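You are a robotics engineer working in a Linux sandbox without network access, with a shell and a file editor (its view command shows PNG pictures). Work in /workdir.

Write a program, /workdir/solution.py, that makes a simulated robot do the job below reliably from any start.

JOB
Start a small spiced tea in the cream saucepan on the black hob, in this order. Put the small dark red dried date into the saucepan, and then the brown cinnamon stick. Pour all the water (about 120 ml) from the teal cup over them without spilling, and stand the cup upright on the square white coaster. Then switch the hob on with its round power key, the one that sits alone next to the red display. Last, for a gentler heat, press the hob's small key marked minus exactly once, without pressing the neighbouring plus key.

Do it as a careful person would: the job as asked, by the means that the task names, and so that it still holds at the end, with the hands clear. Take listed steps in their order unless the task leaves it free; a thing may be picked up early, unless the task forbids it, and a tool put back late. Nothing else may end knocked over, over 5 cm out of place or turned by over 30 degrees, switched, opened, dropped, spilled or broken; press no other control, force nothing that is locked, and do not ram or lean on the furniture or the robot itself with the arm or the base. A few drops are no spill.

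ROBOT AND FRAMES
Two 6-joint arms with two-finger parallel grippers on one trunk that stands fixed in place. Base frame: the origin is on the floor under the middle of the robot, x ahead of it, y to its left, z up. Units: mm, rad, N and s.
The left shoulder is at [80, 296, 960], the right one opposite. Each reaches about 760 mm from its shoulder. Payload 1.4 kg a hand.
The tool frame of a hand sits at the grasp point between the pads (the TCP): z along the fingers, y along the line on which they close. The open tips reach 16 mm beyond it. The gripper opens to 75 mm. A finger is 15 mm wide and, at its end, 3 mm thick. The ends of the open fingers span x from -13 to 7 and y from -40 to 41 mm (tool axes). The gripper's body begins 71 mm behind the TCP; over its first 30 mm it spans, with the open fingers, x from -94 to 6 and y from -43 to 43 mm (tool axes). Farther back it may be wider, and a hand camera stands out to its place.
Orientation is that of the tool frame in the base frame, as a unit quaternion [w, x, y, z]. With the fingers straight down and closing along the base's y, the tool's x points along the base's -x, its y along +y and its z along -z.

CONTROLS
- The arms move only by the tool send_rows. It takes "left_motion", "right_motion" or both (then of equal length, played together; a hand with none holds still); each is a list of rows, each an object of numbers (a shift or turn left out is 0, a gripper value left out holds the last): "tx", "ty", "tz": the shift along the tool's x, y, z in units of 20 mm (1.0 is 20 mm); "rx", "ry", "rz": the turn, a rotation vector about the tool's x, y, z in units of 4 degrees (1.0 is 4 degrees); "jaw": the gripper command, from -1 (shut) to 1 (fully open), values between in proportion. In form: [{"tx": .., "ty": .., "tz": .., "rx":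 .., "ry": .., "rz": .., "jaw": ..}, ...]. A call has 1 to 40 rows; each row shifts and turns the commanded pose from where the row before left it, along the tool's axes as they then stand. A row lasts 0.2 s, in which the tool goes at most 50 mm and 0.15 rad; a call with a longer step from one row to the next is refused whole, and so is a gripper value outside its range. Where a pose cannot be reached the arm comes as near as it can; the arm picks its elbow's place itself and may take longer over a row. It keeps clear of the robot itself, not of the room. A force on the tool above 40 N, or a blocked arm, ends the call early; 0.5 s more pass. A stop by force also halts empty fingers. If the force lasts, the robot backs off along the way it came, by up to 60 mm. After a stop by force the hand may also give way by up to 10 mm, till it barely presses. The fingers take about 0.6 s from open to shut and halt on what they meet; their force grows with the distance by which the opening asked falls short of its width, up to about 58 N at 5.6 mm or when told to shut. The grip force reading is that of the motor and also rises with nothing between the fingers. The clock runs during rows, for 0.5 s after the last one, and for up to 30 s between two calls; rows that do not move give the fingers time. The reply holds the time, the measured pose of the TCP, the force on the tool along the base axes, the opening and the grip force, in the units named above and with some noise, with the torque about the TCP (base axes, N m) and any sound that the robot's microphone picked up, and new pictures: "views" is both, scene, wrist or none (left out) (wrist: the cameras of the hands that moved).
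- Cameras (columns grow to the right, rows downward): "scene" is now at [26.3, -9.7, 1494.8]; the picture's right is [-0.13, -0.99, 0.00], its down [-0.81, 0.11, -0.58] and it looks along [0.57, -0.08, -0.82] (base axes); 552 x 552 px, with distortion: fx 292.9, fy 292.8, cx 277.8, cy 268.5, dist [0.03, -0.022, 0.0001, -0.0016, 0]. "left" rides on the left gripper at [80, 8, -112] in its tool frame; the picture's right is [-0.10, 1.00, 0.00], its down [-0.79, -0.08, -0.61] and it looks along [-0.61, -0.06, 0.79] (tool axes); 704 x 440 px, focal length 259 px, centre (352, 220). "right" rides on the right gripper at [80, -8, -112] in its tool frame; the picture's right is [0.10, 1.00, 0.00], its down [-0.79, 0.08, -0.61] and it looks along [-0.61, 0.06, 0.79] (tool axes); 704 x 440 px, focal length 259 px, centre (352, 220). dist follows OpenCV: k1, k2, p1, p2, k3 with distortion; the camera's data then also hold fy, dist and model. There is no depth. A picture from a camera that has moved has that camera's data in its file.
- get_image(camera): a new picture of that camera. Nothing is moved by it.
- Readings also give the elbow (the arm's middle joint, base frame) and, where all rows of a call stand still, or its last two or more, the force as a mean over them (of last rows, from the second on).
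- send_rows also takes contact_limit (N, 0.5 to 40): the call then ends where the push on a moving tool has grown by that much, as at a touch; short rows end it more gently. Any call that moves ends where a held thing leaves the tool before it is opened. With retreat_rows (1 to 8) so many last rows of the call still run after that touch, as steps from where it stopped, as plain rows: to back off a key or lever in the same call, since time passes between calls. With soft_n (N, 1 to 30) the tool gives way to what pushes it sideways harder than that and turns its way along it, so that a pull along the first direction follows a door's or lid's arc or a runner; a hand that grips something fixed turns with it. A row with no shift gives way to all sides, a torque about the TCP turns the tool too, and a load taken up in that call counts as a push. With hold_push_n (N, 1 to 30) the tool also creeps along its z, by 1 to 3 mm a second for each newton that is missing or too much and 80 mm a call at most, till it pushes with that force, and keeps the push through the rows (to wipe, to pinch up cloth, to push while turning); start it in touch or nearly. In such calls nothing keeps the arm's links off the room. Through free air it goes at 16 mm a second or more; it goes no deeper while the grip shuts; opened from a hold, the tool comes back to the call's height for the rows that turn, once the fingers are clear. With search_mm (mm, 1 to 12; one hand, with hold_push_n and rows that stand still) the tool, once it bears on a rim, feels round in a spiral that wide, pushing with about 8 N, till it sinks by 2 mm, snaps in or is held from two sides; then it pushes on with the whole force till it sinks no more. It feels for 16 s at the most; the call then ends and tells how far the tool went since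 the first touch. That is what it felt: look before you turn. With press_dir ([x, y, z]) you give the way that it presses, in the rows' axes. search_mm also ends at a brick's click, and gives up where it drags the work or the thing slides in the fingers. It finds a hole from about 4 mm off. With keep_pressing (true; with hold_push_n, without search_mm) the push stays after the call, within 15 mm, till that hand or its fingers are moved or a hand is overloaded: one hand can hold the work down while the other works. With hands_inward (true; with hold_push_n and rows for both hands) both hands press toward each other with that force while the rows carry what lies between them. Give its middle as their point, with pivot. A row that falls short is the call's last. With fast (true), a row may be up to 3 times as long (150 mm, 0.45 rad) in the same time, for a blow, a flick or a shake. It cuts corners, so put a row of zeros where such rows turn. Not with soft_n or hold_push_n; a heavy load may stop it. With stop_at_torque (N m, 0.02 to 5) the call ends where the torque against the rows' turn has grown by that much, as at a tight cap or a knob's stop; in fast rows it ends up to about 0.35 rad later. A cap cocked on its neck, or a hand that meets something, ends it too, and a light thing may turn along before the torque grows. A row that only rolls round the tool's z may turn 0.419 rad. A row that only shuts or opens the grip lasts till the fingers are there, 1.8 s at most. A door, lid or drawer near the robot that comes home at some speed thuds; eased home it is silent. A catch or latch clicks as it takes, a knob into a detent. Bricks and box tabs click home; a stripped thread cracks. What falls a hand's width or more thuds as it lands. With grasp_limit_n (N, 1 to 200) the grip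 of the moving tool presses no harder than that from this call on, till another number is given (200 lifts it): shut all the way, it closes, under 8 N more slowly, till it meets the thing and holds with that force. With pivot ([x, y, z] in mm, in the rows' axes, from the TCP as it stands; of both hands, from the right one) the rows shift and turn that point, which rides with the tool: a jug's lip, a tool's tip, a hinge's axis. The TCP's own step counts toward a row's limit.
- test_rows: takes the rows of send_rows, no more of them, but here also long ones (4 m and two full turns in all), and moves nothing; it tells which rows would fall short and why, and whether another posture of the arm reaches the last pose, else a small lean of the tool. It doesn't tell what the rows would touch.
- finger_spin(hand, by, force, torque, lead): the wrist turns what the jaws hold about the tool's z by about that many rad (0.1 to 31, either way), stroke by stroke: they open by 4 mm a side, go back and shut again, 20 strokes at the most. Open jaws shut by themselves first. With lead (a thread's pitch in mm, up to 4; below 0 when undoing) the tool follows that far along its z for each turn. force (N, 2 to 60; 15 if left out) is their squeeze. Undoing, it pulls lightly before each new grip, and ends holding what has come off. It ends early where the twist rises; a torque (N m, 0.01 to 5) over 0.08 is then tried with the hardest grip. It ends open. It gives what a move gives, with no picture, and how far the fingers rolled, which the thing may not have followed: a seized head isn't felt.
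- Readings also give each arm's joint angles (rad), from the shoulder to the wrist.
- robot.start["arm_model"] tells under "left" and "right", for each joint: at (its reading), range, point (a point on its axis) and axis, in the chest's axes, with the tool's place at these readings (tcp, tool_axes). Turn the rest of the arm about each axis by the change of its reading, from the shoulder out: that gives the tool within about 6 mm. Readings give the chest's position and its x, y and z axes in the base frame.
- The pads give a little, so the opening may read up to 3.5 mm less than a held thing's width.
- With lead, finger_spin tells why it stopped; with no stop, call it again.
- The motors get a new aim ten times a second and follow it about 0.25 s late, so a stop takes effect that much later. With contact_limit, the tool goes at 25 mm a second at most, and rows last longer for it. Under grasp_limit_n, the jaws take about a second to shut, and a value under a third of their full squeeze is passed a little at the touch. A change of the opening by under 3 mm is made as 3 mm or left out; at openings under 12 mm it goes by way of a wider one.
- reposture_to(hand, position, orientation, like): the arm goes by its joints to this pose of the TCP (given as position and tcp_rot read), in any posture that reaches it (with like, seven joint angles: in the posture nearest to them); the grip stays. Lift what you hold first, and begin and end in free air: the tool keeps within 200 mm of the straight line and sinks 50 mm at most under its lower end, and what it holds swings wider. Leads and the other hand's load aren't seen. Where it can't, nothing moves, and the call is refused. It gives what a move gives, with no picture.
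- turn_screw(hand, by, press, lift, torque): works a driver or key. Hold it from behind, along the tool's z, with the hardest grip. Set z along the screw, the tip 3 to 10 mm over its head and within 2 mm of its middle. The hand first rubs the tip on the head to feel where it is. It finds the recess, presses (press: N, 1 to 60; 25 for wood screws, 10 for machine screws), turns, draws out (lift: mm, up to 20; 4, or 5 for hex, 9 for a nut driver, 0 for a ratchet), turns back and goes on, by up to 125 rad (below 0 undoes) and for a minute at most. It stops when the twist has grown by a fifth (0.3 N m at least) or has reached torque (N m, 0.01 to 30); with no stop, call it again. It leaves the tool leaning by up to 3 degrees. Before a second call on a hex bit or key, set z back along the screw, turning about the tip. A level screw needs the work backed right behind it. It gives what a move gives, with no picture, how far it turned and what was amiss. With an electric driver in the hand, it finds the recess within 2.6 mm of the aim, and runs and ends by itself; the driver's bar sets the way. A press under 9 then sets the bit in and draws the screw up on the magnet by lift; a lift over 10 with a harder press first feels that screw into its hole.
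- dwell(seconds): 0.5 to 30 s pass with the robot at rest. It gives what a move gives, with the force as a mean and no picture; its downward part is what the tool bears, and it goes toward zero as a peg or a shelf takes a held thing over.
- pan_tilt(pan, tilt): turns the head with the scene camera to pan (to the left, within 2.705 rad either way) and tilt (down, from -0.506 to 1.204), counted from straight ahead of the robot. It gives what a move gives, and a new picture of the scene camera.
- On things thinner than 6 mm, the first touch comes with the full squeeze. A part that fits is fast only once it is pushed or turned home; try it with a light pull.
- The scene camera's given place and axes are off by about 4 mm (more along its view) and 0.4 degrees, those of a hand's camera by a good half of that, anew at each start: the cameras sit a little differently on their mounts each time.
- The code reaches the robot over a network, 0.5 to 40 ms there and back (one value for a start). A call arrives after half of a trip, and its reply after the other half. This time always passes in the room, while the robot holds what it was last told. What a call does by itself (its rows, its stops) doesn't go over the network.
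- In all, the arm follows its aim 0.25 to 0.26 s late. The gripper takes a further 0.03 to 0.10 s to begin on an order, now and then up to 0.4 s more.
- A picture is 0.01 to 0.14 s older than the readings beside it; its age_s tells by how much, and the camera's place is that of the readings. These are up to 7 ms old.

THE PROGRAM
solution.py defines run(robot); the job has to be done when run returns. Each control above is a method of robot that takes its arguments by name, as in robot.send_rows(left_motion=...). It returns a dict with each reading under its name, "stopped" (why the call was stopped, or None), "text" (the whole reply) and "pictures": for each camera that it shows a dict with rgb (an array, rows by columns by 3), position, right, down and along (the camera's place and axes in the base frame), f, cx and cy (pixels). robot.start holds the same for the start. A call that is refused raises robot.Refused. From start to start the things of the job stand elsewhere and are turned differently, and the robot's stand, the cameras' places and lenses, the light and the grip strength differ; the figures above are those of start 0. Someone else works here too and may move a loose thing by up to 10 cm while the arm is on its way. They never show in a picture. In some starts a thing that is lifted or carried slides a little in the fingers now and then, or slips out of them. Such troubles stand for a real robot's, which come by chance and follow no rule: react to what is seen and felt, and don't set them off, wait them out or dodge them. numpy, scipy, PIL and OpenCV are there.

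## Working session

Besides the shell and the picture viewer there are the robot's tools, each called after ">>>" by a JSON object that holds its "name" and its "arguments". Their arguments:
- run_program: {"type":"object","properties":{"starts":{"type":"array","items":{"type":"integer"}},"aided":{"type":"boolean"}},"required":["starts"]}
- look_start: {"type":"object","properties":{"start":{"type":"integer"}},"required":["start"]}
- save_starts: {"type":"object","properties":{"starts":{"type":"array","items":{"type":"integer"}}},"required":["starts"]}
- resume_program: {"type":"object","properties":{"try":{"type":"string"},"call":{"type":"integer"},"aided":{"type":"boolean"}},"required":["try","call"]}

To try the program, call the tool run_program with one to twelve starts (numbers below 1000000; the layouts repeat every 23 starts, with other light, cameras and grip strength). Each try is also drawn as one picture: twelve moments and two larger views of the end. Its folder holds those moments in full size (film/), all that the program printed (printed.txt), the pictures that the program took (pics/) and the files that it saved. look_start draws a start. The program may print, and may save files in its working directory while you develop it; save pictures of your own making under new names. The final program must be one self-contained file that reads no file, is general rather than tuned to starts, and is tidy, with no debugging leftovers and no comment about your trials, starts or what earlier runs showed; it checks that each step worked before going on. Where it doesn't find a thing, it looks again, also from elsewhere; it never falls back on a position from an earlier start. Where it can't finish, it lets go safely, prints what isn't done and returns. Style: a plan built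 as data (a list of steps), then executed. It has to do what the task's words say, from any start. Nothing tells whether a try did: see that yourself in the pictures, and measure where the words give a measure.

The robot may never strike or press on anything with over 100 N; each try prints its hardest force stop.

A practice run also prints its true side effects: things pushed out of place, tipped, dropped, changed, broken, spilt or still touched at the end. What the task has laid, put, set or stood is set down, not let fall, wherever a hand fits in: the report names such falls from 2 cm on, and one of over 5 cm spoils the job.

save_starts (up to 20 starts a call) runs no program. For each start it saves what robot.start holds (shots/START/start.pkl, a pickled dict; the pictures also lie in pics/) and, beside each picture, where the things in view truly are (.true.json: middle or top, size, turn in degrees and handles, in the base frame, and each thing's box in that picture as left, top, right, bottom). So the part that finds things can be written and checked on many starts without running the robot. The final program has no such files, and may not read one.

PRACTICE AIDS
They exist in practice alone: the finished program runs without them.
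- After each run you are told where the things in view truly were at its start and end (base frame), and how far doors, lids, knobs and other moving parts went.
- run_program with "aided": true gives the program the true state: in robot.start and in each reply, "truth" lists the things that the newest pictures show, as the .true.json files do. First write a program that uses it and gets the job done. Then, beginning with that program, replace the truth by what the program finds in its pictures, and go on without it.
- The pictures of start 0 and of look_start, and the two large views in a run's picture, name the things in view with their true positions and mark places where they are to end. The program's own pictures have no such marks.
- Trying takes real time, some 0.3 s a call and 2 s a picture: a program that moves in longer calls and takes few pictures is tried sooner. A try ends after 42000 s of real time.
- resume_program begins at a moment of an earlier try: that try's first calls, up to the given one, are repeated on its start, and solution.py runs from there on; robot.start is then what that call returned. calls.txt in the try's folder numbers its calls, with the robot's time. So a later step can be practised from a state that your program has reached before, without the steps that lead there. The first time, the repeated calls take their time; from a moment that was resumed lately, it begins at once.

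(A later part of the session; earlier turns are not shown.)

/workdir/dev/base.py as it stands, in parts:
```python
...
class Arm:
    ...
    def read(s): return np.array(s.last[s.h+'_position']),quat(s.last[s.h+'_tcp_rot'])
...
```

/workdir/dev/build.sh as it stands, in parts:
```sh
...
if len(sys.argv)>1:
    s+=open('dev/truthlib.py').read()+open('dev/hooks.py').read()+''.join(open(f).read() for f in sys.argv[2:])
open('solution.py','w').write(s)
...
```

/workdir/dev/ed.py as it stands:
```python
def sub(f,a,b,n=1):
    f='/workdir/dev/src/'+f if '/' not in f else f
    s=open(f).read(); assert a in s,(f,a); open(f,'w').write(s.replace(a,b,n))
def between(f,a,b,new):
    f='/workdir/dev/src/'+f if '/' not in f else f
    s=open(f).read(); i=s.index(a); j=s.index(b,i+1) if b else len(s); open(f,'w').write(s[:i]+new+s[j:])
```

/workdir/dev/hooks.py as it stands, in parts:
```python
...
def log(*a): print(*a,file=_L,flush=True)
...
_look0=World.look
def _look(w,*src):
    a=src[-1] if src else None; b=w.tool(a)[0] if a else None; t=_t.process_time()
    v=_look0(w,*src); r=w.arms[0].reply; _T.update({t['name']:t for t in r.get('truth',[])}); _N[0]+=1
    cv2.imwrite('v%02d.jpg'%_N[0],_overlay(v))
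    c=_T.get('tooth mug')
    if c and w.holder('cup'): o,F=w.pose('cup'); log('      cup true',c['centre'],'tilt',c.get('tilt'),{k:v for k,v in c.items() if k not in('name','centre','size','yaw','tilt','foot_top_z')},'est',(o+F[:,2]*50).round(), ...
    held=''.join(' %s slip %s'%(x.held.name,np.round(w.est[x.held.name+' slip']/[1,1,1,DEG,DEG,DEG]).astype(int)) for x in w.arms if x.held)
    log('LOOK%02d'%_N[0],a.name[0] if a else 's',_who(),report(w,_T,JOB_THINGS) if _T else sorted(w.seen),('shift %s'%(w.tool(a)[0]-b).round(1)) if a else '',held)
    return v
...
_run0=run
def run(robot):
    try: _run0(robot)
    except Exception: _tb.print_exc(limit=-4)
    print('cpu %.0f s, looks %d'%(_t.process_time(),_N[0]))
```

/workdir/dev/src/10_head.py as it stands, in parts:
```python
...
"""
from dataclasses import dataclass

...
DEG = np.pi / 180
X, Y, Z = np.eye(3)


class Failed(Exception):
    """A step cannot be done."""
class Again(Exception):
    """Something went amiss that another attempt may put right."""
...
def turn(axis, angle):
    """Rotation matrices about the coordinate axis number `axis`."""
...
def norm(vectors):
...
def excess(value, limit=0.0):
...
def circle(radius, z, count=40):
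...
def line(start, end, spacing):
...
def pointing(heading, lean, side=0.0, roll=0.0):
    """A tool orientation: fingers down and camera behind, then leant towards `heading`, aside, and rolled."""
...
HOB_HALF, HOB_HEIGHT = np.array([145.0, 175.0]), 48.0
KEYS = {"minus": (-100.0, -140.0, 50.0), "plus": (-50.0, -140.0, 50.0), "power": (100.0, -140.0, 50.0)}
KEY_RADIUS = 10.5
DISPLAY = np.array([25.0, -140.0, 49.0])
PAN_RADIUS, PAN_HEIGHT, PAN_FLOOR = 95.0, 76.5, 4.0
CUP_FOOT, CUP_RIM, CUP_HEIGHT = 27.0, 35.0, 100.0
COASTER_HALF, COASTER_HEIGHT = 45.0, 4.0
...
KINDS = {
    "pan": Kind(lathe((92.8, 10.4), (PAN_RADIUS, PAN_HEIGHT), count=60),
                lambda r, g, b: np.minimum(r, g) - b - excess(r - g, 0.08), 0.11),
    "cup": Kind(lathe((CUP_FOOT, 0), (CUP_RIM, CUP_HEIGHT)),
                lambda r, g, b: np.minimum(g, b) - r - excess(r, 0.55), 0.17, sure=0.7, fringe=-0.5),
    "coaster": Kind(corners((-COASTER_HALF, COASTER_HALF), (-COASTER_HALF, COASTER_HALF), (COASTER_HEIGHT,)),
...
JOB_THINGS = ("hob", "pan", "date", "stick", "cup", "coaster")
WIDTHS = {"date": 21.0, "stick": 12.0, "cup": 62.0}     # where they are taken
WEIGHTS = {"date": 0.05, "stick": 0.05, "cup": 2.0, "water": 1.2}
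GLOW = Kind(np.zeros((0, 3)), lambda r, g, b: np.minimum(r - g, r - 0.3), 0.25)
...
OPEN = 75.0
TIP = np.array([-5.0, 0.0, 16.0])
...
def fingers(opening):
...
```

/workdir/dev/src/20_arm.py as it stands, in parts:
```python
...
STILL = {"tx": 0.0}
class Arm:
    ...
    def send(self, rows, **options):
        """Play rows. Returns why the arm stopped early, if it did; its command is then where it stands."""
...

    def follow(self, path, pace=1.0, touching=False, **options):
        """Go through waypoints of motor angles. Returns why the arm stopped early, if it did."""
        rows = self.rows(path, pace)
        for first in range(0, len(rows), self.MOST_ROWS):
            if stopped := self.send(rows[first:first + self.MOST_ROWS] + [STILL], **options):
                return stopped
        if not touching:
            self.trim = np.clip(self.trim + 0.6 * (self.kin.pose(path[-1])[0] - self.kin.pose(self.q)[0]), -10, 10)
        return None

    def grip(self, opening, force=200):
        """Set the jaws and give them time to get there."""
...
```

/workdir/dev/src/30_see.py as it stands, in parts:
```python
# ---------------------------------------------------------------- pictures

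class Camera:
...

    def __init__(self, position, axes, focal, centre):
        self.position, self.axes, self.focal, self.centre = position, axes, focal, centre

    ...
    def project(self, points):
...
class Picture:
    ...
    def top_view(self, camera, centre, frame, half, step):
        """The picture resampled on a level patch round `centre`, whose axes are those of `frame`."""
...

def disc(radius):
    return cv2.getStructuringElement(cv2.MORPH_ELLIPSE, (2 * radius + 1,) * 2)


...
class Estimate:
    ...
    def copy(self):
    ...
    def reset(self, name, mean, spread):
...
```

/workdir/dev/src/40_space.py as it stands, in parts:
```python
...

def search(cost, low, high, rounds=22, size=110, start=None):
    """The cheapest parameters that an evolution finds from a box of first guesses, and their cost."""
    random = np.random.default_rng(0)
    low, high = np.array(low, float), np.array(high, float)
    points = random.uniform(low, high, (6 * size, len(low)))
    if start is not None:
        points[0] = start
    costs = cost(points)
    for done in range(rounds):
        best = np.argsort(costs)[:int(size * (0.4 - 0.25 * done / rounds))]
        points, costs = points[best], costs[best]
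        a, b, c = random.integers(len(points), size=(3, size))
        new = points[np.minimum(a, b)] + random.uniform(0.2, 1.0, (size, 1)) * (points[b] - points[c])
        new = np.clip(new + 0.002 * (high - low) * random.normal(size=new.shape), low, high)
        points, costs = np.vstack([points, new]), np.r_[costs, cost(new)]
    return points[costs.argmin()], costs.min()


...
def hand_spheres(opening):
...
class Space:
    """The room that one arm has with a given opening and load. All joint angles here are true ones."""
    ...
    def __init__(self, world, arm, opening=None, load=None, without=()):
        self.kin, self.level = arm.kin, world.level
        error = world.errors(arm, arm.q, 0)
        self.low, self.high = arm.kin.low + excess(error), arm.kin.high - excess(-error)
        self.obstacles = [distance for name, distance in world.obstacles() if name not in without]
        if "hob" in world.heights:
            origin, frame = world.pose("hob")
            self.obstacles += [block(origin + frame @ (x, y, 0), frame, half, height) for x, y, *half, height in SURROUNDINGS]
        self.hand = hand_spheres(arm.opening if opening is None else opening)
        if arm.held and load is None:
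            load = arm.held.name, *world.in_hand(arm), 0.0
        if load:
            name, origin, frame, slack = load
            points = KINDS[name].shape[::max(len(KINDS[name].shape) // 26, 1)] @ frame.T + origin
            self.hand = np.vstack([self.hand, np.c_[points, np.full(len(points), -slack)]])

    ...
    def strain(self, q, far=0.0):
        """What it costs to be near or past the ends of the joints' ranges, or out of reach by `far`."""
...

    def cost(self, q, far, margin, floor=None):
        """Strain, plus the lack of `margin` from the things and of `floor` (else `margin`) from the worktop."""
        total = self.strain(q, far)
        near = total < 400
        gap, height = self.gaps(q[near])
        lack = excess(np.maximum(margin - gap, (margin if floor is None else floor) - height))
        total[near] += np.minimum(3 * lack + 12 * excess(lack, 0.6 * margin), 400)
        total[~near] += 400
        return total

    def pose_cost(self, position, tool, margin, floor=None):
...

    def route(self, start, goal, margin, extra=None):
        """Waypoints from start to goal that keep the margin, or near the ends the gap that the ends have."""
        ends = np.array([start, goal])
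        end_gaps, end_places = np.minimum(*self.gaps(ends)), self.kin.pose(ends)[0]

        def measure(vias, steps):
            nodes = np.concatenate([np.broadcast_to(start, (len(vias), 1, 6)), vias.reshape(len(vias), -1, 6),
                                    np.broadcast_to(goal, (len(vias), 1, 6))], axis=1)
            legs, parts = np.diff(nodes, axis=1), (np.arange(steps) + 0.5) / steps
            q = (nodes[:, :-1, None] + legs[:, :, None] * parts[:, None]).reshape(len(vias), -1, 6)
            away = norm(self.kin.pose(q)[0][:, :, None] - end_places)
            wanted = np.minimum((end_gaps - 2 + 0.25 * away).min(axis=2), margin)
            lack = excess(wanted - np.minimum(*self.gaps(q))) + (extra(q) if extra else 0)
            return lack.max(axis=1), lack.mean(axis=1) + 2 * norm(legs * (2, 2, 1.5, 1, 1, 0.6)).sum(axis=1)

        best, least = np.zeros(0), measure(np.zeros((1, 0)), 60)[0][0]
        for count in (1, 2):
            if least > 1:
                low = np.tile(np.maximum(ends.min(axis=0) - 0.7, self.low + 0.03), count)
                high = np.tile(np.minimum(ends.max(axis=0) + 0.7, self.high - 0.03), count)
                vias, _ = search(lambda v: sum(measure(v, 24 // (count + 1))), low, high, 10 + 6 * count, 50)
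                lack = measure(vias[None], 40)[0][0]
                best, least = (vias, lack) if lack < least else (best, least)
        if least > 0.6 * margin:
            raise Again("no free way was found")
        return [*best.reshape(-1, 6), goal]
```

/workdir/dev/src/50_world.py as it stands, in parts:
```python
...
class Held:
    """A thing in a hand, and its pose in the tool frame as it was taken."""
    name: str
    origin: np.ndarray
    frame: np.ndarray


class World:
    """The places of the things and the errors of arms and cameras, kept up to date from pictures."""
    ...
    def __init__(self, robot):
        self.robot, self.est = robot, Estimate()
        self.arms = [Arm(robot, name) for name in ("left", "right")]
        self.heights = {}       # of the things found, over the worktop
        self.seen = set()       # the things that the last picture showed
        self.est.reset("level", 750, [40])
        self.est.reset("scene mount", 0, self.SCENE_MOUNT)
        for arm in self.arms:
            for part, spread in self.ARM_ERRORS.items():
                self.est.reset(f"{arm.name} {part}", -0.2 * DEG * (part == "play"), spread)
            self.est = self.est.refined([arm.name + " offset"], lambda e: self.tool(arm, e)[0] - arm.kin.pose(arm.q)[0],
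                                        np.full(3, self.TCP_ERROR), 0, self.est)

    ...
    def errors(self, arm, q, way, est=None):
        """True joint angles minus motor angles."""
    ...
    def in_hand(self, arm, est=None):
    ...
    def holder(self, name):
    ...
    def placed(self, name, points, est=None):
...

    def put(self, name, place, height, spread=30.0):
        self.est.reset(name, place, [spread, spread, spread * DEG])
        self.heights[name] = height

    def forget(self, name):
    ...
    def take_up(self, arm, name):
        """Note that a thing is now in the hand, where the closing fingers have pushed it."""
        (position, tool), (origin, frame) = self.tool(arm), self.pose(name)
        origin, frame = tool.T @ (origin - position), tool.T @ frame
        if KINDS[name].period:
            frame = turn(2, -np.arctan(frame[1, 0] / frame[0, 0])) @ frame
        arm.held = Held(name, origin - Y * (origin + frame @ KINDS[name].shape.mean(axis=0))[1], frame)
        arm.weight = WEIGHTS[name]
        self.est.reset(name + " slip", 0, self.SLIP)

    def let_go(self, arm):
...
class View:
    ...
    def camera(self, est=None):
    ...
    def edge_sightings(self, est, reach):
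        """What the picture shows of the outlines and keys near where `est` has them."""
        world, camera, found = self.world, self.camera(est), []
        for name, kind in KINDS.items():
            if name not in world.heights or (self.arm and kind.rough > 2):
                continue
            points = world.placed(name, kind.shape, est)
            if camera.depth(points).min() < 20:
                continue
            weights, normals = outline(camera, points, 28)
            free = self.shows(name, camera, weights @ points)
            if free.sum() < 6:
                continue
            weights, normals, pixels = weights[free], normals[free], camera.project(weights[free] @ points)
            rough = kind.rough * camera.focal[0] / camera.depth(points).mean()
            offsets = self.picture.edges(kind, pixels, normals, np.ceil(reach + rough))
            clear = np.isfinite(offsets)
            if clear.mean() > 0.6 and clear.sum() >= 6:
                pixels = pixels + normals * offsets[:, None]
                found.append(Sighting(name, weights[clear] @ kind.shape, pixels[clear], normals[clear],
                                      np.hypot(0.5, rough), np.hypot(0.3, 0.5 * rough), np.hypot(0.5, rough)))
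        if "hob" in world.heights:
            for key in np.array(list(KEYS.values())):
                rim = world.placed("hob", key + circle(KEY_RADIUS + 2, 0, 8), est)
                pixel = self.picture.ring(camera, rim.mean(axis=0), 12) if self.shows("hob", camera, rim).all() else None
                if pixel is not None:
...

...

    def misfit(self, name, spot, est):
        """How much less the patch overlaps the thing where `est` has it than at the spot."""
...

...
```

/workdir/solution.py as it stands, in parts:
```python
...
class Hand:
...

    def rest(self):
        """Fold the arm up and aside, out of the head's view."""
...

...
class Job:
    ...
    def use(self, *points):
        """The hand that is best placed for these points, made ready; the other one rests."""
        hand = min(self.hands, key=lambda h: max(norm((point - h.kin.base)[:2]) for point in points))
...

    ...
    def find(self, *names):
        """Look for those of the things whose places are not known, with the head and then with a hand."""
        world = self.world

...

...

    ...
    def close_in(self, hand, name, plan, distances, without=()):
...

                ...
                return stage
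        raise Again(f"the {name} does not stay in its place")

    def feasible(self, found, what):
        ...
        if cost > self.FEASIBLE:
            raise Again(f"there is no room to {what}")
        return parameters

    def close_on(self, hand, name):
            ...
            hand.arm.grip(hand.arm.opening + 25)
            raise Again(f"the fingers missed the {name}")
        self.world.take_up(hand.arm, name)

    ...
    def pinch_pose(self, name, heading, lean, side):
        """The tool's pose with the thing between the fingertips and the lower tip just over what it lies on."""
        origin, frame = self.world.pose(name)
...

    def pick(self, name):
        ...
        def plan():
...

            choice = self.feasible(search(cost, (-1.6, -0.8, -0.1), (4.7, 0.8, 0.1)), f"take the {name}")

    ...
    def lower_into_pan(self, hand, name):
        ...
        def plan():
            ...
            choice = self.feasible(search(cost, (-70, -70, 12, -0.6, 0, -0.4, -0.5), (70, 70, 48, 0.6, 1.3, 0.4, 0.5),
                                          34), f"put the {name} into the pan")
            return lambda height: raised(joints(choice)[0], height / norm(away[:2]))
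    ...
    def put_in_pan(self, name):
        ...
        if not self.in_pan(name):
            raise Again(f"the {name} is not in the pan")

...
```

```bash
cd /workdir/dev && cat > src/60_hand.py <<'P'
# ---------------------------------------------------------------- moving and looking with one hand

class Hand:
    """Moves one arm in true joint angles and poses, as the world's estimate has them."""
    REST = np.array([-1.2, -0.35, 1.65, 1.2, np.pi / 2, 0.0])
    TALLEST = 270   # over the worktop: no thing on it is taken to reach so high
    HINDERED = 12   # an arm that stays so far from its goal has met something

    def __init__(self, world, arm):
        self.world, self.arm, self.kin = world, arm, arm.kin
        self.calibrated = self.resting = False
        self.trail = []     # the postures by which the hand came into a tight place

    @property
    def q(self):
        return self.world.joints(self.arm)

    @property
    def pose(self):
        return self.world.tool(self.arm)

    def space(self, **options):
        return Space(self.world, self.arm, **options)

    def joints(self, position, tool):
        return self.kin.joints(position, tool)[0]

    def motor_angles(self, path):
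        way = np.clip(self.arm.way + (path[-1] - [self.q, *path][-2]) / self.arm.BACKLASH, -1, 1)
        return [q - self.world.errors(self.arm, q, way) for q in path]

    def go(self, path, pace=1.0, within=None, free=True):
        """Follow waypoints; with `within`, nudge on till the TCP is that near the last one."""
        self.resting = False
        for _ in range(3):
            stopped = self.arm.follow(self.motor_angles(path), pace, free)
            self.check_hold()
            if stopped:
                raise Again(f"the {self.arm.name} arm was stopped: {stopped}")
            path, miss = path[-1:], norm(self.pose[0] - self.kin.pose(path[-1])[0])
            if within is None or miss < within:
                return
        if miss > self.HINDERED:
            raise Again(f"the {self.arm.name} arm is hindered")

    def check_hold(self):
        """Notice when what the hand held is no longer between the fingers."""
        arm = self.arm
        if arm.held and arm.opening < 0.5 * WIDTHS[arm.held.name]:
            name = arm.held.name
            self.world.let_go(arm)
            self.world.forget(name)
            raise Again(f"the {name} slipped out of the fingers")

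    def creep(self, path, pace, **options):
        """Go into a tight place, and remember the way out."""
        self.trail += [self.q, *path[:-1]]
        self.go(path, pace, **options)

    def back_off(self):
        path, self.trail = self.trail[::-1], []
        if path:
            self.go(path, 0.6, free=False)

    def withdraw(self, shift, pace):
        """Leave a tight place in a straight line if the arm can, else upwards by the shoulder alone."""
        (position, tool), self.trail = self.pose, []
        q, far = self.kin.joints(line(position, position + shift, 30)[1:], tool)
        if self.space().strain(q, far).max() > 30:
            q = [raised(self.q, norm(shift) / norm((position - self.kin.base)[:2]))]
        self.go(list(q), pace)

    def travel(self, goal, margin=35):
        self.back_off()
        held = self.arm.held
        self.go(self.space().route(self.q, goal, margin), 0.5 if held and held.name == "cup" else 1.0)

    def tap(self, down, force):
        """In one call, go down to a posture, press slowly up to a force, and come back. Returns the reply."""
        arm, up = self.arm, self.q
        rows = arm.rows(self.motor_angles([down]), 0.15)
        for arm.weight in line([0], [-force], 1.5)[1:, 0]:
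            rows += arm.rows(self.motor_angles([down]), 1.0)
        arm.weight = 0.0
        arm.send(rows + [STILL] + arm.rows(self.motor_angles([up]), 0.5) + [STILL])
        return arm.reply

    def rest(self):
        """Fold the arm up and aside, out of the head's view."""
        if not self.resting:
            self.travel(self.REST, 45)
            self.resting = True

    def unfold_blind(self):
        """Go to rest before anything has been seen: straight up, and then round above everything."""
        self.withdraw(150 * Z, 1.0)
        self.go([np.r_[self.q[0], self.REST[1:]], self.REST])
        self.resting = True

    def look(self):
        return self.world.look(self.arm)

    def look_at(self, target, distance, roll=None, floor=60):
        """Go where the camera has a clear, steep view of the target, and look."""
        self.back_off()
        space, lens, now, held = self.space(), self.arm.lens, self.q, self.arm.held
        along = np.arange(25.0, 300, 9)[:, None]
        aim = lens.centre * ((0.45, 0.6) if held and held.name == "cup" else (1, 0.5))

        def cost(q):
            position, tool = self.kin.pose(q)
            ray = position + tool @ lens.position - target
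            length, pixel = norm(ray), lens.project(np.einsum("nji,nj->ni", tool, target - position))
            sight = target + along * (ray / length[:, None])[:, None]
            clear = np.min([gap(*sight.transpose(2, 0, 1)) for gap in space.obstacles], axis=(0, 2))
            total = space.cost(q, 0, 50, floor) + space.spill(q) + 0.1 * abs(length - distance) + 3 * excess(14 - clear)
            total += 0.1 * norm((pixel - aim) * (0.6, 1.5)) + 40 * excess(0.9 - ray[:, 2] / length)
            return total + 1.5 * norm(q - now) + (0 if roll is None else 25 * abs(q[:, 5] - roll))

        self.travel(search(cost, space.low, space.high, 30)[0], 45)
        return self.look()

    def calibrate(self):
        """Learn the arm's errors from two high views of what the head has seen."""
        if not self.calibrated:
            for roll in (0.7, -0.7):
                self.look_at(self.world.middle(), 400, roll, self.TALLEST)
            self.calibrated = True


def raised(q, angle):
    """The same posture with the shoulder turned up."""
    return q - np.array([0, angle, 0, 0, 0, 0])
P
cat > src/70_job.py <<'P'
# ---------------------------------------------------------------- the job

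class Job:
    """The skills that the plan's steps are made of. Each can be begun again after it has raised Again."""
    SQUEEZE = {"date": 14.0, "stick": 14.0, "cup": 200.0}
    TILTS = np.array([28, 44, 60, 76, 92, 108]) * DEG     # the water stays in at the second and is out at the last
    KEY_FORCES = (3.0, 8.0, 15.0, 25.0)
    FEASIBLE = 60   # the highest cost of a pose that is still used

    def __init__(self, robot):
        self.robot, self.world = robot, World(robot)
        self.hands = [Hand(self.world, arm) for arm in self.world.arms]

    def use(self, *points):
        """The hand that is best placed for these points, made ready; the other one rests."""
        hand = min(self.hands, key=lambda h: (not h.arm.held, max(norm((p - h.kin.base)[:2]) for p in points)))
        for other in self.hands:
            if other is not hand:
                other.rest()
        hand.calibrate()
        return hand

    def holding(self, name):
        return next((hand for hand in self.hands if hand.arm is self.world.holder(name)), None)

    def clear_hands(self):
        for hand in self.hands:
            hand.back_off()
            if not hand.arm.held:
                hand.rest()

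    def give_up(self):
        """Set down whatever is held where it was taken from, and leave the hands clear."""
        for hand in self.hands:
            if held := hand.arm.held:
                hand.travel(raised(held.taken_at, 0.12))
                hand.creep([held.taken_at], 0.3, free=False)
                self.release(hand)
        self.clear_hands()

    # ------------------------------------------------------------ finding

    def turn_head(self, point):
        head = np.array(self.robot.start["pictures"]["scene"]["position"])
        self.robot.pan_tilt(pan=float(np.arctan2(point[1], point[0])),
                            tilt=float(np.clip(np.arctan2(head[2] - point[2], norm(point[:2])), 0.5, 1.2)))

    def survey(self):
        for hand in self.hands:
            if not hand.resting:
                hand.unfold_blind()
        self.world.look()
        self.find(*JOB_THINGS)
        self.turn_head(self.world.middle())
        self.world.look()

    def find(self, *names):
        """Look for those of the things whose places are not known, with the head and then with a hand."""
        world = self.world

        def missing():
            return [name for name in names if name not in world.heights]

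        if not missing():
            return
        self.clear_hands()
        for bearing in (0.0, -0.5, 0.5):
            if missing():
                self.turn_head(turn(2, bearing) @ (500, 0, world.level))
                world.look()
        middle = world.middle()
        self.turn_head(middle)
        pan = [world.pose("pan")[0] + 20 * Z] if "pan" in world.heights else []
        for target in [*pan, middle, *(middle + circle(150, 0, 6))]:
            if missing():
                self.use(target).look_at(target, 380, floor=Hand.TALLEST)
        if missing():
            raise Failed("these could not be found: " + ", ".join(missing()))

    def sees(self, hand, name):
        """Whether the hand's camera, or else the head's, shows the thing."""
        hand.look()
        if name not in self.world.seen:
            self.world.look()
        return name in self.world.seen

    def look_again(self, hand, name):
        """Get a good view of a thing, and search for it if it is not in its place."""
        hand.look_at(self.world.pose(name)[0] + 10 * Z, 300)
        if name not in self.world.seen and name != "hob":
            self.world.forget(name)
            self.find(name)

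    def close_in(self, hand, name, plan, stages):
        """Come up to a thing by stages, looking at each one, and plan anew whenever it has been moved.

        `plan()` gives a function from a stage to joint angles, which follows the newest estimate; that is returned.
        """
        world, out_of_sight = self.world, False
        for _ in range(4):
            posture = plan()
            for number, stage in enumerate(stages):
                before = world.pose(name)
                if number:
                    hand.creep([posture(stage)], 0.5, within=3)
                else:
                    hand.travel(posture(stage))
                if not self.sees(hand, name) and not out_of_sight:
                    self.look_again(hand, name)
                    out_of_sight = not world.has_moved(name, *before)
                    break
                if world.has_moved(name, *before):
                    break
            else:
                return posture
        raise Again(f"the {name} does not stay in its place")

    # ------------------------------------------------------------ taking and leaving

    def best(self, what, cost, low, high, rounds=22):
        choice, least = search(cost, low, high, rounds)
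        if least > self.FEASIBLE:
            raise Again(f"there is no room to {what}")
        return choice

    def grasp(self, hand, name):
        """Shut the fingers on a thing, check that they have it, and lift it."""
        arm, opening = hand.arm, hand.arm.opening
        arm.grip(0, self.SQUEEZE[name])
        if not -5 < arm.opening - WIDTHS[name] < 10:
            arm.grip(opening)
            raise Again(f"the fingers missed the {name}")
        self.world.take_up(arm, name)
        hand.withdraw(50 * Z, 0.4)
        hand.look()

    def release(self, hand):
        name = hand.arm.held.name
        self.world.let_go(hand.arm)
        hand.arm.grip(WIDTHS[name] + 14)
        if name == "cup":
            hand.withdraw(-95 * hand.pose[1][:, 2], 0.4)
        hand.back_off()

    # ------------------------------------------------------------ date and cinnamon

    def pinch_pose(self, name, heading, lean, side):
        """The tool's pose with the thing between the fingertips and the lower tip just over what it lies on."""
        origin, frame = self.world.pose(name)
        tool = pointing(np.arctan2(frame[1, 0], frame[0, 0]) + heading, lean, side)
        lowest = (np.vstack(fingers(WIDTHS[name] + 10)) @ tool[..., 2, :, None]).min(axis=(-2, -1))
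        position = origin - tool @ (TIP - 5 * Z)
        position[..., 2] = origin[2] + 1 - lowest
        return position, tool

    def pick(self, name):
        world, opening = self.world, WIDTHS[name] + 26
        hand = self.use(world.pose(name)[0], world.pose("pan")[0])
        hand.back_off()
        hand.arm.grip(opening)

        def plan():
            space = hand.space(without=(name, "hob") if world.heights[name] > 10 else (name,))

            def cost(x):
                position, tool = self.pinch_pose(name, *x.T)
                askew = abs(np.sin(x[:, 0])) * (120 if name == "stick" else 50)
                return (space.pose_cost(position, tool, 14, 0) + space.pose_cost(position + 90 * Z, tool, 25) + askew
                        + 8 * abs(x[:, 1] - (0.45 if name == "stick" else 0.2)) + 100 * abs(x[:, 2]))

            choice = self.best(f"take the {name}", cost, (-1.6, -0.8, -0.1), (4.7, 0.8, 0.1))

            def posture(height):
                position, tool = self.pinch_pose(name, *choice)
                return hand.joints(position + height * Z, tool)
            return posture

        posture = self.close_in(hand, name, plan, (90, 28))
        hand.creep([posture(10)], 0.4, within=2)
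        hand.creep([posture(0)], 0.3, free=False)
        self.grasp(hand, name)
        return hand

    def plan_lowering(self, hand, name):
        """From height to joint angles that take the held thing to the pan's floor, the rim between hand and camera."""
        world = self.world
        origin, frame = world.in_hand(hand.arm)
        centre = origin + frame @ KINDS[name].shape.mean(axis=0)
        space = hand.space(opening=WIDTHS[name] + 14, load=(name, origin, frame, 6.0))
        away = world.pose("pan")[0] - hand.kin.base

        def joints(x):
            tool = pointing(np.arctan2(away[1], away[0]) + x[..., 3], x[..., 4], x[..., 5], x[..., 6])
            return hand.kin.joints(world.pose("pan")[0] + x[..., :3] - tool @ centre, tool)

        def cost(x):
            q, far = joints(x)
            return (sum(space.cost(raised(q, angle), far, 9) for angle in (0, 0.04, 0.09))
                    + 0.5 * x[:, 2] + 2 * excess(norm(x[:, :2]), 65) + 0.03 * norm(x[:, :2]))

        choice = self.best(f"put the {name} into the pan", cost,
                           (-70, -70, 12, -0.6, 0, -0.4, -0.5), (70, 70, 48, 0.6, 1.3, 0.4, 0.5), 34)
        return lambda height: raised(joints(choice)[0], height / norm(away[:2]))

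    def in_pan(self, name):
        return self.world.heights.get(name) == HOB_HEIGHT + PAN_FLOOR

    def put_in_pan(self, name):
        self.find("pan", name)
        if self.in_pan(name) and not self.holding(name):
            return
        hand = self.holding(name) or self.pick(name)
        for height in (130, 85):
            posture = self.close_in(hand, "pan", lambda: self.plan_lowering(hand, name), (height,))
        hand.creep([posture(25)], 0.4, within=3)
        hand.creep([posture(0)], 0.3, free=False)
        self.release(hand)
        self.look_again(hand, name)
        if not self.in_pan(name):
            raise Again(f"the {name} is not in the pan")
P
cat > src/80_cup.py <<'P'
    # ------------------------------------------------------------ the cup

    def standing_pose(self, name, heading, origin, frame):
        """The tool's pose when a cup with this pose in the hand stands upright in the cup's or the coaster's place."""
        foot = self.world.pose(name)[0] + Z * COASTER_HEIGHT * (name == "coaster")
        tool = turn(2, heading) @ np.swapaxes(frame, -1, -2)
        return foot - (tool @ origin[..., None])[..., 0], tool

    @staticmethod
    def cup_grip(pitch, height):
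        """The cup's pose in a hand that comes down on it from the side by `pitch`, camera uppermost."""
        frame = np.swapaxes(pointing(0.0, np.pi / 2 - pitch, 0.0, np.pi), -1, -2)
        return -frame[..., 2] * np.asarray(height)[..., None], frame

    def take_cup(self):
        hand = self.use(*(self.world.pose(name)[0] for name in ("cup", "coaster", "pan")))
        hand.back_off()
        hand.arm.grip(OPEN)

        def plan():
            space = hand.space(without=("cup",))

            def cost(x):
                total = 25 * abs(x[:, 2] - 48 * DEG) + 0.2 * abs(x[:, 3] - 55)
                for name, heading, share in (("cup", x[:, 0], 1.0), ("coaster", x[:, 1], 0.5)):
                    position, tool = self.standing_pose(name, heading, *self.cup_grip(x[:, 2], x[:, 3]))
                    for back in (0, 95):
                        total += share * space.pose_cost(position - back * tool[..., 2], tool, 20, 12)
                return total

            heading, _, pitch, height = self.best("take the cup", cost,
                                                  (-3.5, -3.5, 35 * DEG, 45), (3.5, 3.5, 60 * DEG, 68), 28)

            def posture(back):
                position, tool = self.standing_pose("cup", heading, *self.cup_grip(pitch, height))
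                return hand.joints(position - back * tool[:, 2], tool)
            return posture

        posture = self.close_in(hand, "cup", plan, (100, 60, 35))
        hand.creep([posture(0)], 0.3, within=3)
        self.grasp(hand, "cup")
        return hand

    def plan_pour(self, hand):
        """A function from the cup's tilt to joint angles that keep its lip low over the pan."""
        space, (origin, frame) = hand.space(), self.world.in_hand(hand.arm)
        first, last = self.TILTS[0], self.TILTS[-1]

        def course(x, tilt):
            return x[..., :5] + x[..., 5:] * (tilt - first) / (last - first)

        def joints(x, tilt):
            at = course(x, tilt)
            tipped = turn(2, at[..., 3]) @ turn(1, tilt)
            tool = tipped @ turn(2, at[..., 4]) @ frame.T
            lip = self.world.pose("pan")[0] + PAN_HEIGHT * Z + at[..., :3]
            return hand.kin.joints(lip - tipped @ (CUP_RIM, 0, CUP_HEIGHT) - tool @ origin, tool)

        def cost(x):
            total, before = 0, None
            for tilt in self.TILTS:
                (q, far), at = joints(x, tilt), course(x, tilt)
                total += space.cost(q, far, 16) + (0 if before is None else 2 * norm(q - before) ** 2)
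                before = q
                if tilt > first:
                    lands = norm(at[:, :2] + 20 * turn(2, at[:, 3])[:, :2, 0])
                    total += 0.04 * (lands + at[:, 2]) + excess(np.maximum(lands, norm(at[:, :2])), 55)
            return total

        choice = self.best("pour", cost, (-110, -110, 0, -4, -4, -90, -90, -110, -1.3, -1.3),
                           (110, 110, 120, 4, 4, 90, 90, 20, 1.3, 1.3), 60)
        return lambda tilt: joints(choice, tilt)[0]

    def pour(self):
        world = self.world
        self.find("cup", "coaster", "pan")
        hand = self.holding("cup") or self.take_cup()
        tipped = self.close_in(hand, "pan", lambda: self.plan_pour(hand), (self.TILTS[0], 40 * DEG))
        hand.creep([tipped(tilt) for tilt in np.linspace(self.TILTS[1], self.TILTS[-1], 11)], 0.3, free=False)
        hand.arm.weight = WEIGHTS["cup"]
        self.robot.dwell(seconds=2.5)
        hand.look()
        hand.check_hold()
        emptied = "cup" in world.seen and world.pose("cup")[1][2, 2] < np.cos(98 * DEG)
        hand.back_off()
        if not emptied:
            raise Again("the cup was not seen to be tipped right over")
        world.cup_full = False

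    def plan_standing(self, hand):
        """A function from height to joint angles that hold the cup upright over the coaster's middle."""
        space = hand.space(opening=OPEN, load=())

        def pose(heading, height):
            position, tool = self.standing_pose("coaster", heading, *self.world.in_hand(hand.arm))
            return position + height * Z, tool

        def cost(x):
            position, tool = pose(x[:, 0], 0)
            return (space.pose_cost(position, tool, 20, 10) + space.pose_cost(position + 60 * Z, tool, 30)
                    + space.pose_cost(position - 95 * tool[..., 2], tool, 20)
                    + 2 * norm(hand.joints(position, tool) - hand.q))

        heading, = self.best("stand the cup on the coaster", cost, [-np.pi], [np.pi], 6)
        return lambda height: hand.joints(*pose(heading, height))

    def on_coaster(self):
        return not self.holding("cup") and norm(self.world.est["cup"][:2] - self.world.est["coaster"][:2]) < 15

    def stand_cup(self):
        world = self.world
        self.find("cup", "coaster")
        if self.on_coaster():
            return
        hand = self.holding("cup") or self.take_cup()
        world.look()
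        posture = self.close_in(hand, "coaster", lambda: self.plan_standing(hand), (60,), may_hide=True)
        hand.creep([posture(14)], 0.4, within=3)
        hand.arm.weight = 0.0
        hand.creep([posture(-4)], 0.2, free=False)
        self.release(hand)
        for name in ("cup", "coaster"):
            if not self.sees(hand, name):
                self.look_again(hand, name)
        if not self.on_coaster():
            raise Again("the cup does not stand on the middle of the coaster")

    # ------------------------------------------------------------ the keys

    def plan_press(self, hand, key):
        """A function from height to joint angles that hold the corner of the shut fingertips over a key."""
        world, space = self.world, hand.space(without=("hob",))

        def pose(x, height):
            tool = pointing(x[..., 0], x[..., 1])
            return world.placed("hob", KEYS[key]) + height * Z - tool @ (1, 0, 16), tool

        def cost(x):
            return (sum(space.pose_cost(*pose(x, height), 25) for height in (0, 80)) + 15 * abs(x[:, 1] - 0.3)
                    + 3 * abs(hand.joints(*pose(x, 0))[:, 5]))

        choice = self.best(f"press the {key} key", cost, (-2.5, 0.2), (2.5, 0.8), 10)
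        return lambda height: hand.joints(*pose(choice, height))

    def press(self, key):
        """Press a key once. It is pressed again, harder, only if it has not clicked and the display is the same."""
        hand = self.use(*self.world.placed("hob", np.array(list(KEYS.values()))))
        hand.back_off()
        hand.arm.grip(0)
        posture = self.close_in(hand, "hob", lambda: self.plan_press(hand, key), (80, 45))
        for force in self.KEY_FORCES:
            hand.go([posture(35)], 0.5, within=3)
            before = hand.look().digit()
            hand.go([posture(18)], 0.4, within=2)
            if "click" in hand.tap(posture(0), posture(35), force)["text"] or differ(before, hand.look().digit()):
                return
        raise Failed(f"the {key} key does not answer")
P
cat > src/90_run.py <<'P'
# ---------------------------------------------------------------- the plan

@dataclass(frozen=True)
class Step:
    what: str
    skill: object
    arguments: tuple = ()


PLAN = [
    Step("find the things", Job.survey),
    Step("put the date into the saucepan", Job.put_in_pan, ("date",)),
    Step("put the cinnamon stick into the saucepan", Job.put_in_pan, ("stick",)),
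    Step("pour the water over them", Job.pour),
    Step("stand the cup on the coaster", Job.stand_cup),
    Step("switch the hob on", Job.press, ("power",)),
    Step("press minus once", Job.press, ("minus",)),
    Step("take the hands away", Job.clear_hands),
]
ATTEMPTS = 6


def carry_out(job, step):
    for _ in range(ATTEMPTS):
        try:
            return step.skill(job, *step.arguments)
        except Again as trouble:
            print(f"Trying again to {step.what}: {trouble}.")
            job.world.look()
    raise Failed("it went amiss too often")


def run(robot):
    job = Job(robot)
    for number, step in enumerate(PLAN):
        try:
            carry_out(job, step)
        except (Failed, robot.Refused) as reason:
            print(f"Stopping, as {reason}. Not done: " + "; ".join(left.what for left in PLAN[number:]) + ".")
            with suppress(Failed, robot.Refused):
                carry_out(job, Step("let go safely", Job.give_up))
            return
    print("The tea is started.")
P
python3 - <<'P'
from ed import *
sub('10_head.py','from dataclasses','from contextlib import suppress\nfrom dataclasses')
sub('10_head.py','KEYS = {"minus": (-100.0, -140.0, 50.0), "plus": (-50.0, -140.0, 50.0), "power": (100.0, -140.0, 50.0)}','KEYS = {key: np.array([x, -140.0, 50.0]) for key, x in (("minus", -100), ("plus", -50), ("power", 100))}')
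sub('10_head.py','"cup": 2.0, "water": 1.2','"cup": 0.9, "water": 1.1')
sub('10_head.py','X, Y, Z = np.eye(3)\n','X, Y, Z = np.eye(3)\nRANDOM = np.random.default_rng(0)\n')
sub('40_space.py','    random = np.random.default_rng(0)\n','')
sub('40_space.py','random.','RANDOM.',9)
sub('40_space.py',', start=None):','):')
sub('40_space.py','    if start is not None:\n        points[0] = start\n','')
sub('40_space.py','margin, extra=None):','margin):')
sub('40_space.py','(extra(q) if extra else 0)','excess(self.spill(q), self.spill(start))')
sub('40_space.py','''        self.hand = hand_spheres(''','''        self.upright = world.in_hand(arm)[1][:, 2] if world.cup_full and world.holder("cup") is arm else None
        self.hand = hand_spheres(''')
sub('40_space.py','''    def cost(self, q, far,''','''    def spill(self, q):
        """What it costs to tip a full cup farther than is safe."""
        if self.upright is None:
            return 0.0
        return 3 * excess(np.arccos(np.clip((self.kin.pose(q)[1] @ self.upright)[..., 2], -1, 1)) / DEG, 30)

    def cost(self, q, far,''')
sub('20_arm.py','def follow(self, path, pace=1.0, touching=False, **options):','def follow(self, path, pace, free):')
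sub('20_arm.py','''"""Go through waypoints of motor angles. Returns why the arm stopped early, if it did."""''','''"""Go through waypoints of motor angles, the last one in `free` air or not. Returns why the arm stopped."""''')
sub('20_arm.py',' + [STILL], **options):',' + [STILL]):')
between('20_arm.py','        if not touching:','        return None','''        miss = self.kin.pose(path[-1])[0] - self.kin.pose(self.q)[0]
        if free and norm(miss) < 16:
            self.trim = np.clip(self.trim + 0.6 * miss, -8, 8)
''')
sub('50_world.py','''    """A thing in a hand, and its pose in the tool frame as it was taken."""
    name: str
    origin: np.ndarray
    frame: np.ndarray
''','''    """A thing in a hand, its pose in the tool frame as it was taken, and the arm's posture then."""
    name: str
    origin: np.ndarray
    frame: np.ndarray
    taken_at: np.ndarray
''')
sub('50_world.py','''        arm.held = Held(name, origin - Y * (origin + frame @ KINDS[name].shape.mean(axis=0))[1], frame)
        arm.weight = WEIGHTS[name]
''','''        arm.held = Held(name, origin - Y * (origin + frame @ KINDS[name].shape.mean(axis=0))[1], frame, self.joints(arm))
        arm.weight = WEIGHTS[name] + WEIGHTS["water"] * (name == "cup" and self.cup_full)
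''')
sub('50_world.py','''        self.est.reset("level"''','''        self.cup_full = True
        self.est.reset("level"''')
sub('50_world.py','''    def put(self''','''    def has_moved(self, name, origin, frame):
        """Whether a thing is no longer about in this pose."""
        now, now_frame = self.pose(name)
        return norm(now - origin) > 15 or (name in ("date", "stick") and abs(frame[:, 0] @ now_frame[:, 0]) < 0.93)

    def put(self''')
sub('50_world.py','for key in np.array(list(KEYS.values())):','for key in KEYS.values():')
sub('50_world.py','''    def misfit(''','''    def digit(self):
        """The glow of the hob's display, as seen from above."""
        origin, frame = self.world.pose("hob")
        view = self.picture.top_view(self.camera(), origin + frame @ DISPLAY, frame, (18, 18), 0.5)
        return excess(GLOW.colour(*view.transpose(2, 0, 1))).astype(np.float32)

    def misfit(''')
sub('30_see.py','''def disc(radius):''','''def differ(first, second):
    """Whether two views of the display both show a digit, and not the same one."""
    likeness = cv2.matchTemplate(first, second[12:-12, 12:-12], cv2.TM_CCOEFF_NORMED).max()
    return min(first.max(), second.max()) > GLOW.level and likeness < 0.85


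def disc(radius):''')
between('60_hand.py','    def tap(self','    def rest(self)','''    def tap(self, down, up, force):
        """In one call, go down to a posture, press slowly up to a force, and go up again. Returns the reply."""
        arm, (down, up) = self.arm, (self.motor_angles([down]), self.motor_angles([up]))
        rows = arm.rows(down, 0.15)
        for share in line([0], [force], 1.5)[1:, 0]:
            arm.weight = -share
            rows += arm.rows(down, 1.0)
        arm.weight = 0.0
        arm.send(rows + [STILL] + arm.rows(up, 0.5) + [STILL])
        return arm.reply

''')
sub('70_job.py','def close_in(self, hand, name, plan, stages):','def close_in(self, hand, name, plan, stages, may_hide=False):')
sub('70_job.py','''that is returned.
        """
        world, out_of_sight = self.world, False
''','''that is returned.
        Unless the hand `may_hide` the thing, it steps back for a better view when the thing does not show.
        """
        world = self.world
''')
sub('70_job.py','out_of_sight','may_hide',5)
# hooks
h=open('hooks.py').read()
h=h.replace("""    v=_look0(w,*src); r=w.arms[0].reply;""","""    snap=dict(est=(w.est.mean.copy(),w.est.cov.copy(),dict(w.est.blocks)),heights=dict(w.heights),arm=a and a.name,arms=[dict(q=x.q,way=x.way,seen_at=x.seen_at,held=x.held and vars(x.held)) for x in w.arms])
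    v=_look0(w,*src); r=w.arms[0].reply; rr=dict(r); rr['pictures']={k:dict(p,rgb=cv2.imencode('.png',np.ascontiguousarray(p['rgb']))[1]) for k,p in r['pictures'].items()}; snap['reply']=rr; _pk.dump(snap,_F); _F.flush()
    pass;""").replace("_REC=[]","_F=open('looks.pkl','wb')")
h=h.replace("""{k:v for k,v in c.items() if k not in('name','centre','size','yaw','tilt','foot_top_z')},""","")
h=h.replace("""    try: _run0(robot)""","""    _pk.dump(robot.start,open('start.pkl','wb'))
    try: _run0(robot)""")
open('hooks.py','w').write(h)
P
./build.sh dev
```

```text
1715 solution.py
```

>>> {"name": "run_program", "arguments": {"starts": [0], "aided": true}}

```text
start 0: the program ran to its end; ended at 71 s after 38 calls; force stops 0; side effects: none; picture: runs/012_start0/film.png
truly, at the start (base frame, mm): dried jujube middle [444.0, 195.0, 749.0], turned -135.0 degrees; saucepan middle [726.0, 3.0, 832.0], turned -25.0 degrees; cinnamon quill middle [430.0, 51.0, 746.0], turned -81.0 degrees; tooth mug middle [507.0, 161.0, 790.0], turned 138.0 degrees; blank coaster middle [314.0, 132.0, 742.0], turned 63.0 degrees; hob power key middle [636.0, -198.0, 788.0], slid to -0.0 (shut 0.0, open 2.0); hob minus key middle [495.0, -57.0, 788.0], slid to -0.0 (shut 0.0, open 2.0); hob plus key middle [530.0, -92.0, 788.0], slid to -0.0 (shut 0.0, open 2.0); kettle switch middle [339.0, 294.0, 778.0], turned to 0.0 degrees (shut 0.0, open 14.0); electric kettle middle [378.0, 360.0, 848.0], turned -120.0 degrees; kettle lid middle [390.0, 381.0, 944.0], turned to -0.0 degrees (shut 0.0, open 82.0); kettle base middle [392.0, 385.0, 751.0], turned -120.0 degrees; water jug middle [635.0, 298.0, 860.0], turned -45.0 degrees; chopstick middle [400.0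, 209.0, 607.0], turned 45.0 degrees; chopstick middle [414.0, 194.0, 607.0], turned 45.0 degrees; chopstick middle [428.0, 180.0, 607.0], turned 45.0 degrees
truly, at the end (base frame, mm): dried jujube middle [576.0, 117.0, 750.0], turned 77.0 degrees; saucepan middle [726.0, 3.0, 832.0], turned -25.0 degrees; cinnamon quill middle [430.0, 51.0, 746.0], turned -81.0 degrees; tooth mug middle [507.0, 161.0, 790.0], turned 138.0 degrees; blank coaster middle [314.0, 132.0, 742.0], turned 63.0 degrees; hob power key middle [636.0, -198.0, 788.0], slid to -0.0 (shut 0.0, open 2.0); hob minus key middle [495.0, -57.0, 788.0], slid to -0.0 (shut 0.0, open 2.0); hob plus key middle [530.0, -92.0, 788.0], slid to -0.0 (shut 0.0, open 2.0); kettle lid middle [390.0, 381.0, 944.0], turned to -0.0 degrees (shut 0.0, open 82.0); electric kettle middle [378.0, 360.0, 848.0], turned -120.0 degrees; kettle switch middle [339.0, 294.0, 778.0], turned to 0.0 degrees (shut 0.0, open 14.0)
truly, parts that move: hob power key slides from 0 (shut) to 2 (open) mm: -0 at the start, -0 to -0 on the way, -0 at the end; hob minus key slides from 0 (shut) to 2 (open) mm: -0 at the start, -0 to -0 on the way, -0 at the end; hob plus key slides from 0 (shut) to 2 (open) mm: -0 at the start, -0 to -0 on the way, -0 at the end; kettle switch turns from 0 (shut) to 14 (open) degrees: 0 at the start, 0 to 0 on the way, 0 at the end; kettle lid turns from 0 (shut) to 82 (open) degrees: -0 at the start, -0 to -0 on the way, -0 at the end; kitchen desk cutlery tray slides from 0 (shut) to 257 (open) mm: -0 at the start, -0 to -0 on the way, -0 at the end
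Trying again to put the date into the saucepan: the date slipped out of the fingers.
Trying again to put the date into the saucepan: there is no room to take the date.
Trying again to put the date into the saucepan: there is no room to take the date.
Trying again to put the date into the saucepan: there is no room to take the date.
Trying again to put the date into the saucepan: there is no room to take the date.
Trying again to put the date into the saucepan: there is no room to take the date.
Stopping, as it went amiss too often. Not done: put the date into the saucepan; put the cinnamon stick into the saucepan; pour the water over them; stand the cup on the coaster; switch the hob on; press minus once; take the hands away.
cpu 12 s, looks 14
```

```bash
cd /workdir && cat > dev/lg.sh <<'P'
#!/bin/sh
# lg.sh run from to
sed -n "$2,$3p" /workdir/runs/$1/log.txt | sed -e 's/<carry_out//; s/<run//; s/<put_in_pan//; s/look<sees<//; s/go<creep</creep</; s/go<travel</travel</; s/  */ /g' | cut -c1-${4:-170}
P
chmod +x dev/lg.sh; dev/lg.sh 012_start0 19 62; python3 dev/mont.py view/m.jpg 2 0.9 runs/012_start0/v06.jpg runs/012_start0/v07.jpg runs/012_start0/v09.jpg runs/012_start0/v14.jpg
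```

```text
 25.6 l grip<pick 2 {'grasp_limit_n': 200} [ 364 180 1050] w47.0 g0 F [ 1 0 -1] 
 search best<plan<close_in cost 29.5 [ 0.42 0.71 -0.05] 0.3s
 search route<travel<close_in cost 3.5 [ 0.39 0.07 2.1 0.32 1.5 -0.01] 1.9s
 30.5 l travel<close_in 11 [430 203 855] w47.0 g0 F [ 0 -1 2] 
 at [429 202 854] off [-3.4 3.3 1.6] 0.6deg gap 25/92 q [ 0.27 0.15 2.33 -0.05 1.59 -0.05]
LOOK05 l close_in z+10.4 dat -2,-0/3 sti -0,-1/-0 cup -3,-1 coa? -2,-1/-0 pan -5,1 hob -2,1/0 shift [ 3.4 -1.1 2.1] 
 33.0 l creep<close_in 5 [427 198 796] w47.0 g0 F [0 1 4] 
 at [431 198 795] off [-0.4 -0. 0.7] 0.2deg gap 15/29 q [ 0.29 0.35 2.39 -0.31 1.6 -0.03]
LOOK06 l close_in z+6.6 dat -3,1/4 sti -0,-0/-1 cup -3,0 coa? -2,-0/-0 pan? -4,2 hob? -2,2/0 shift [-2.3 3.2 -1. ] 
 35.0 l creep<pick 3 [427 197 771] w47.0 g0 F [1 0 1] 
 36.0 l creep<pick 2 [430 195 775] w47.0 g0 F [ 0 1 -3] 
 at [430 198 771] off [-0.6 -0.5 -1.8] 0.6deg gap 11/9 q [ 0.29 0.44 2.4 -0.4 1.63 0.01]
 37.1 l creep<pick 3 [432 196 767] w47.0 g0 F [ 1 -1 3] 
 at [432 197 764] off [ 1.3 -1. 1.7] 0.2deg gap 11/2 q [ 0.29 0.47 2.4 -0.44 1.62 0. ]
 39.8 l grip<grasp<pick 2 {'grasp_limit_n': 14.0} [430 197 766] w18.1 g15 F [0 1 1] 
 41.4 l go<withdraw<grasp 5 [434 198 818] w18.1 g14 F [ 1 0 -4] 
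 at [433 198 814] off [1.6 0.9 0.8] 0.2deg gap 18/50 q [ 0.29 0.29 2.36 -0.22 1.62 -0.01]
LOOK07 l look<grasp<pick z+6.5 sti -0,-0/-1 cup -3,0 coa? -2,-0/-0 pan -4,2 hob? -2,1/0 shift [1.2 0.4 1.6] date slip [ 1 1 0 0 -1 0]
 search best<plan_lowering<close_in cost 9.1 [ 2.000e-01 1.000e-02 1.816e+01 -4.000e-01 6.400e-01 -3.000e-01
 -3.800e-01] 0.7s
 search route<travel<close_in cost 7.5 [0.34 0.21 1.97 0.64 1.51 0.37] 2.1s
 48.5 l travel<close_in 18 [561 86 932] w0.0 g45 F [0 0 0] stopped in row 12 (left hand): the held thing left the tool; the commanded pose is now the measured one heard: 
LOOK08 s carry_out<run z+6.4 date:NONE sti 0,-0/-1 cup -3,-0 coa -2,-0/-0 pan -3,2 hob -1,1/0 
 search route<travel<rest cost 8.0 [-0.11 0.18 1.29 0.47 1.46 0.08] 1.7s
 57.4 l travel<rest 29 [ 156 541 1113] w0.0 g44 F [2 3 3] 
 at [ 154 539 1115] off [ 0.6 -1.7 1.9] 0.7deg gap 25/354 q [-1.19 -0.36 1.65 1.2 1.59 0.01]
LOOK09 s find z+6.5 dat -0,2/33 sti 0,-0/0 cup -3,-0 coa -2,-0/-0 pan -3,2 hob -1,1/0 
 62.0 l grip<pick 2 {'grasp_limit_n': 200} [ 155 541 1113] w46.7 g0 F [1 2 2] 
 search best<plan<close_in cost 416.8 [-1.15 0.44 0. ] 0.3s
LOOK10 s carry_out<run z+6.3 dat -0,2/34 sti 1,-0/0 cup -2,-0 coa -1,-1/-0 pan -3,1 hob -1,1/0 
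 64.1 l grip<pick 2 {'grasp_limit_n': 200} [ 155 541 1113] w46.7 g0 F [1 2 2] 
 search best<plan<close_in cost 416.1 [-1.17 0.44 0. ] 0.3s
LOOK11 s carry_out<run z+6.4 dat -0,2/35 sti 1,-0/0 cup -2,-0 coa -1,-1/-0 pan -2,1 hob -1,1/0 
 66.2 l grip<pick 2 {'grasp_limit_n': 200} [ 155 541 1113] w46.7 g0 F [2 1 2] 
 search best<plan<close_in cost 412.4 [-1.18 0.43 0. ] 0.3s
LOOK12 s carry_out<run z+6.4 dat 0,2/34 sti 1,-0/1 cup -2,-1 coa -1,-1/-0 pan -2,1 hob -1,1/0 
 68.3 l grip<pick 2 {'grasp_limit_n': 200} [ 155 541 1112] w46.7 g0 F [1 1 2] 
 search best<plan<close_in cost 411.5 [-1.17 0.43 0. ] 0.3s
LOOK13 s carry_out<run z+6.5 dat 1,2/36 sti 1,0/1 cup -2,-0 coa -1,-1/-0 pan -2,1 hob -0,1/0 
 70.5 l grip<pick 2 {'grasp_limit_n': 200} [ 155 540 1112] w46.7 g0 F [1 1 2] 
 search best<plan<close_in cost 414.0 [-1.21 0.44 0. ] 0.3s
LOOK14 s carry_out<run z+6.5 dat 1,2/35 sti 1,0/1 cup -2,-1 coa -1,-1/-0 pan -2,1 hob -0,1/0 
```

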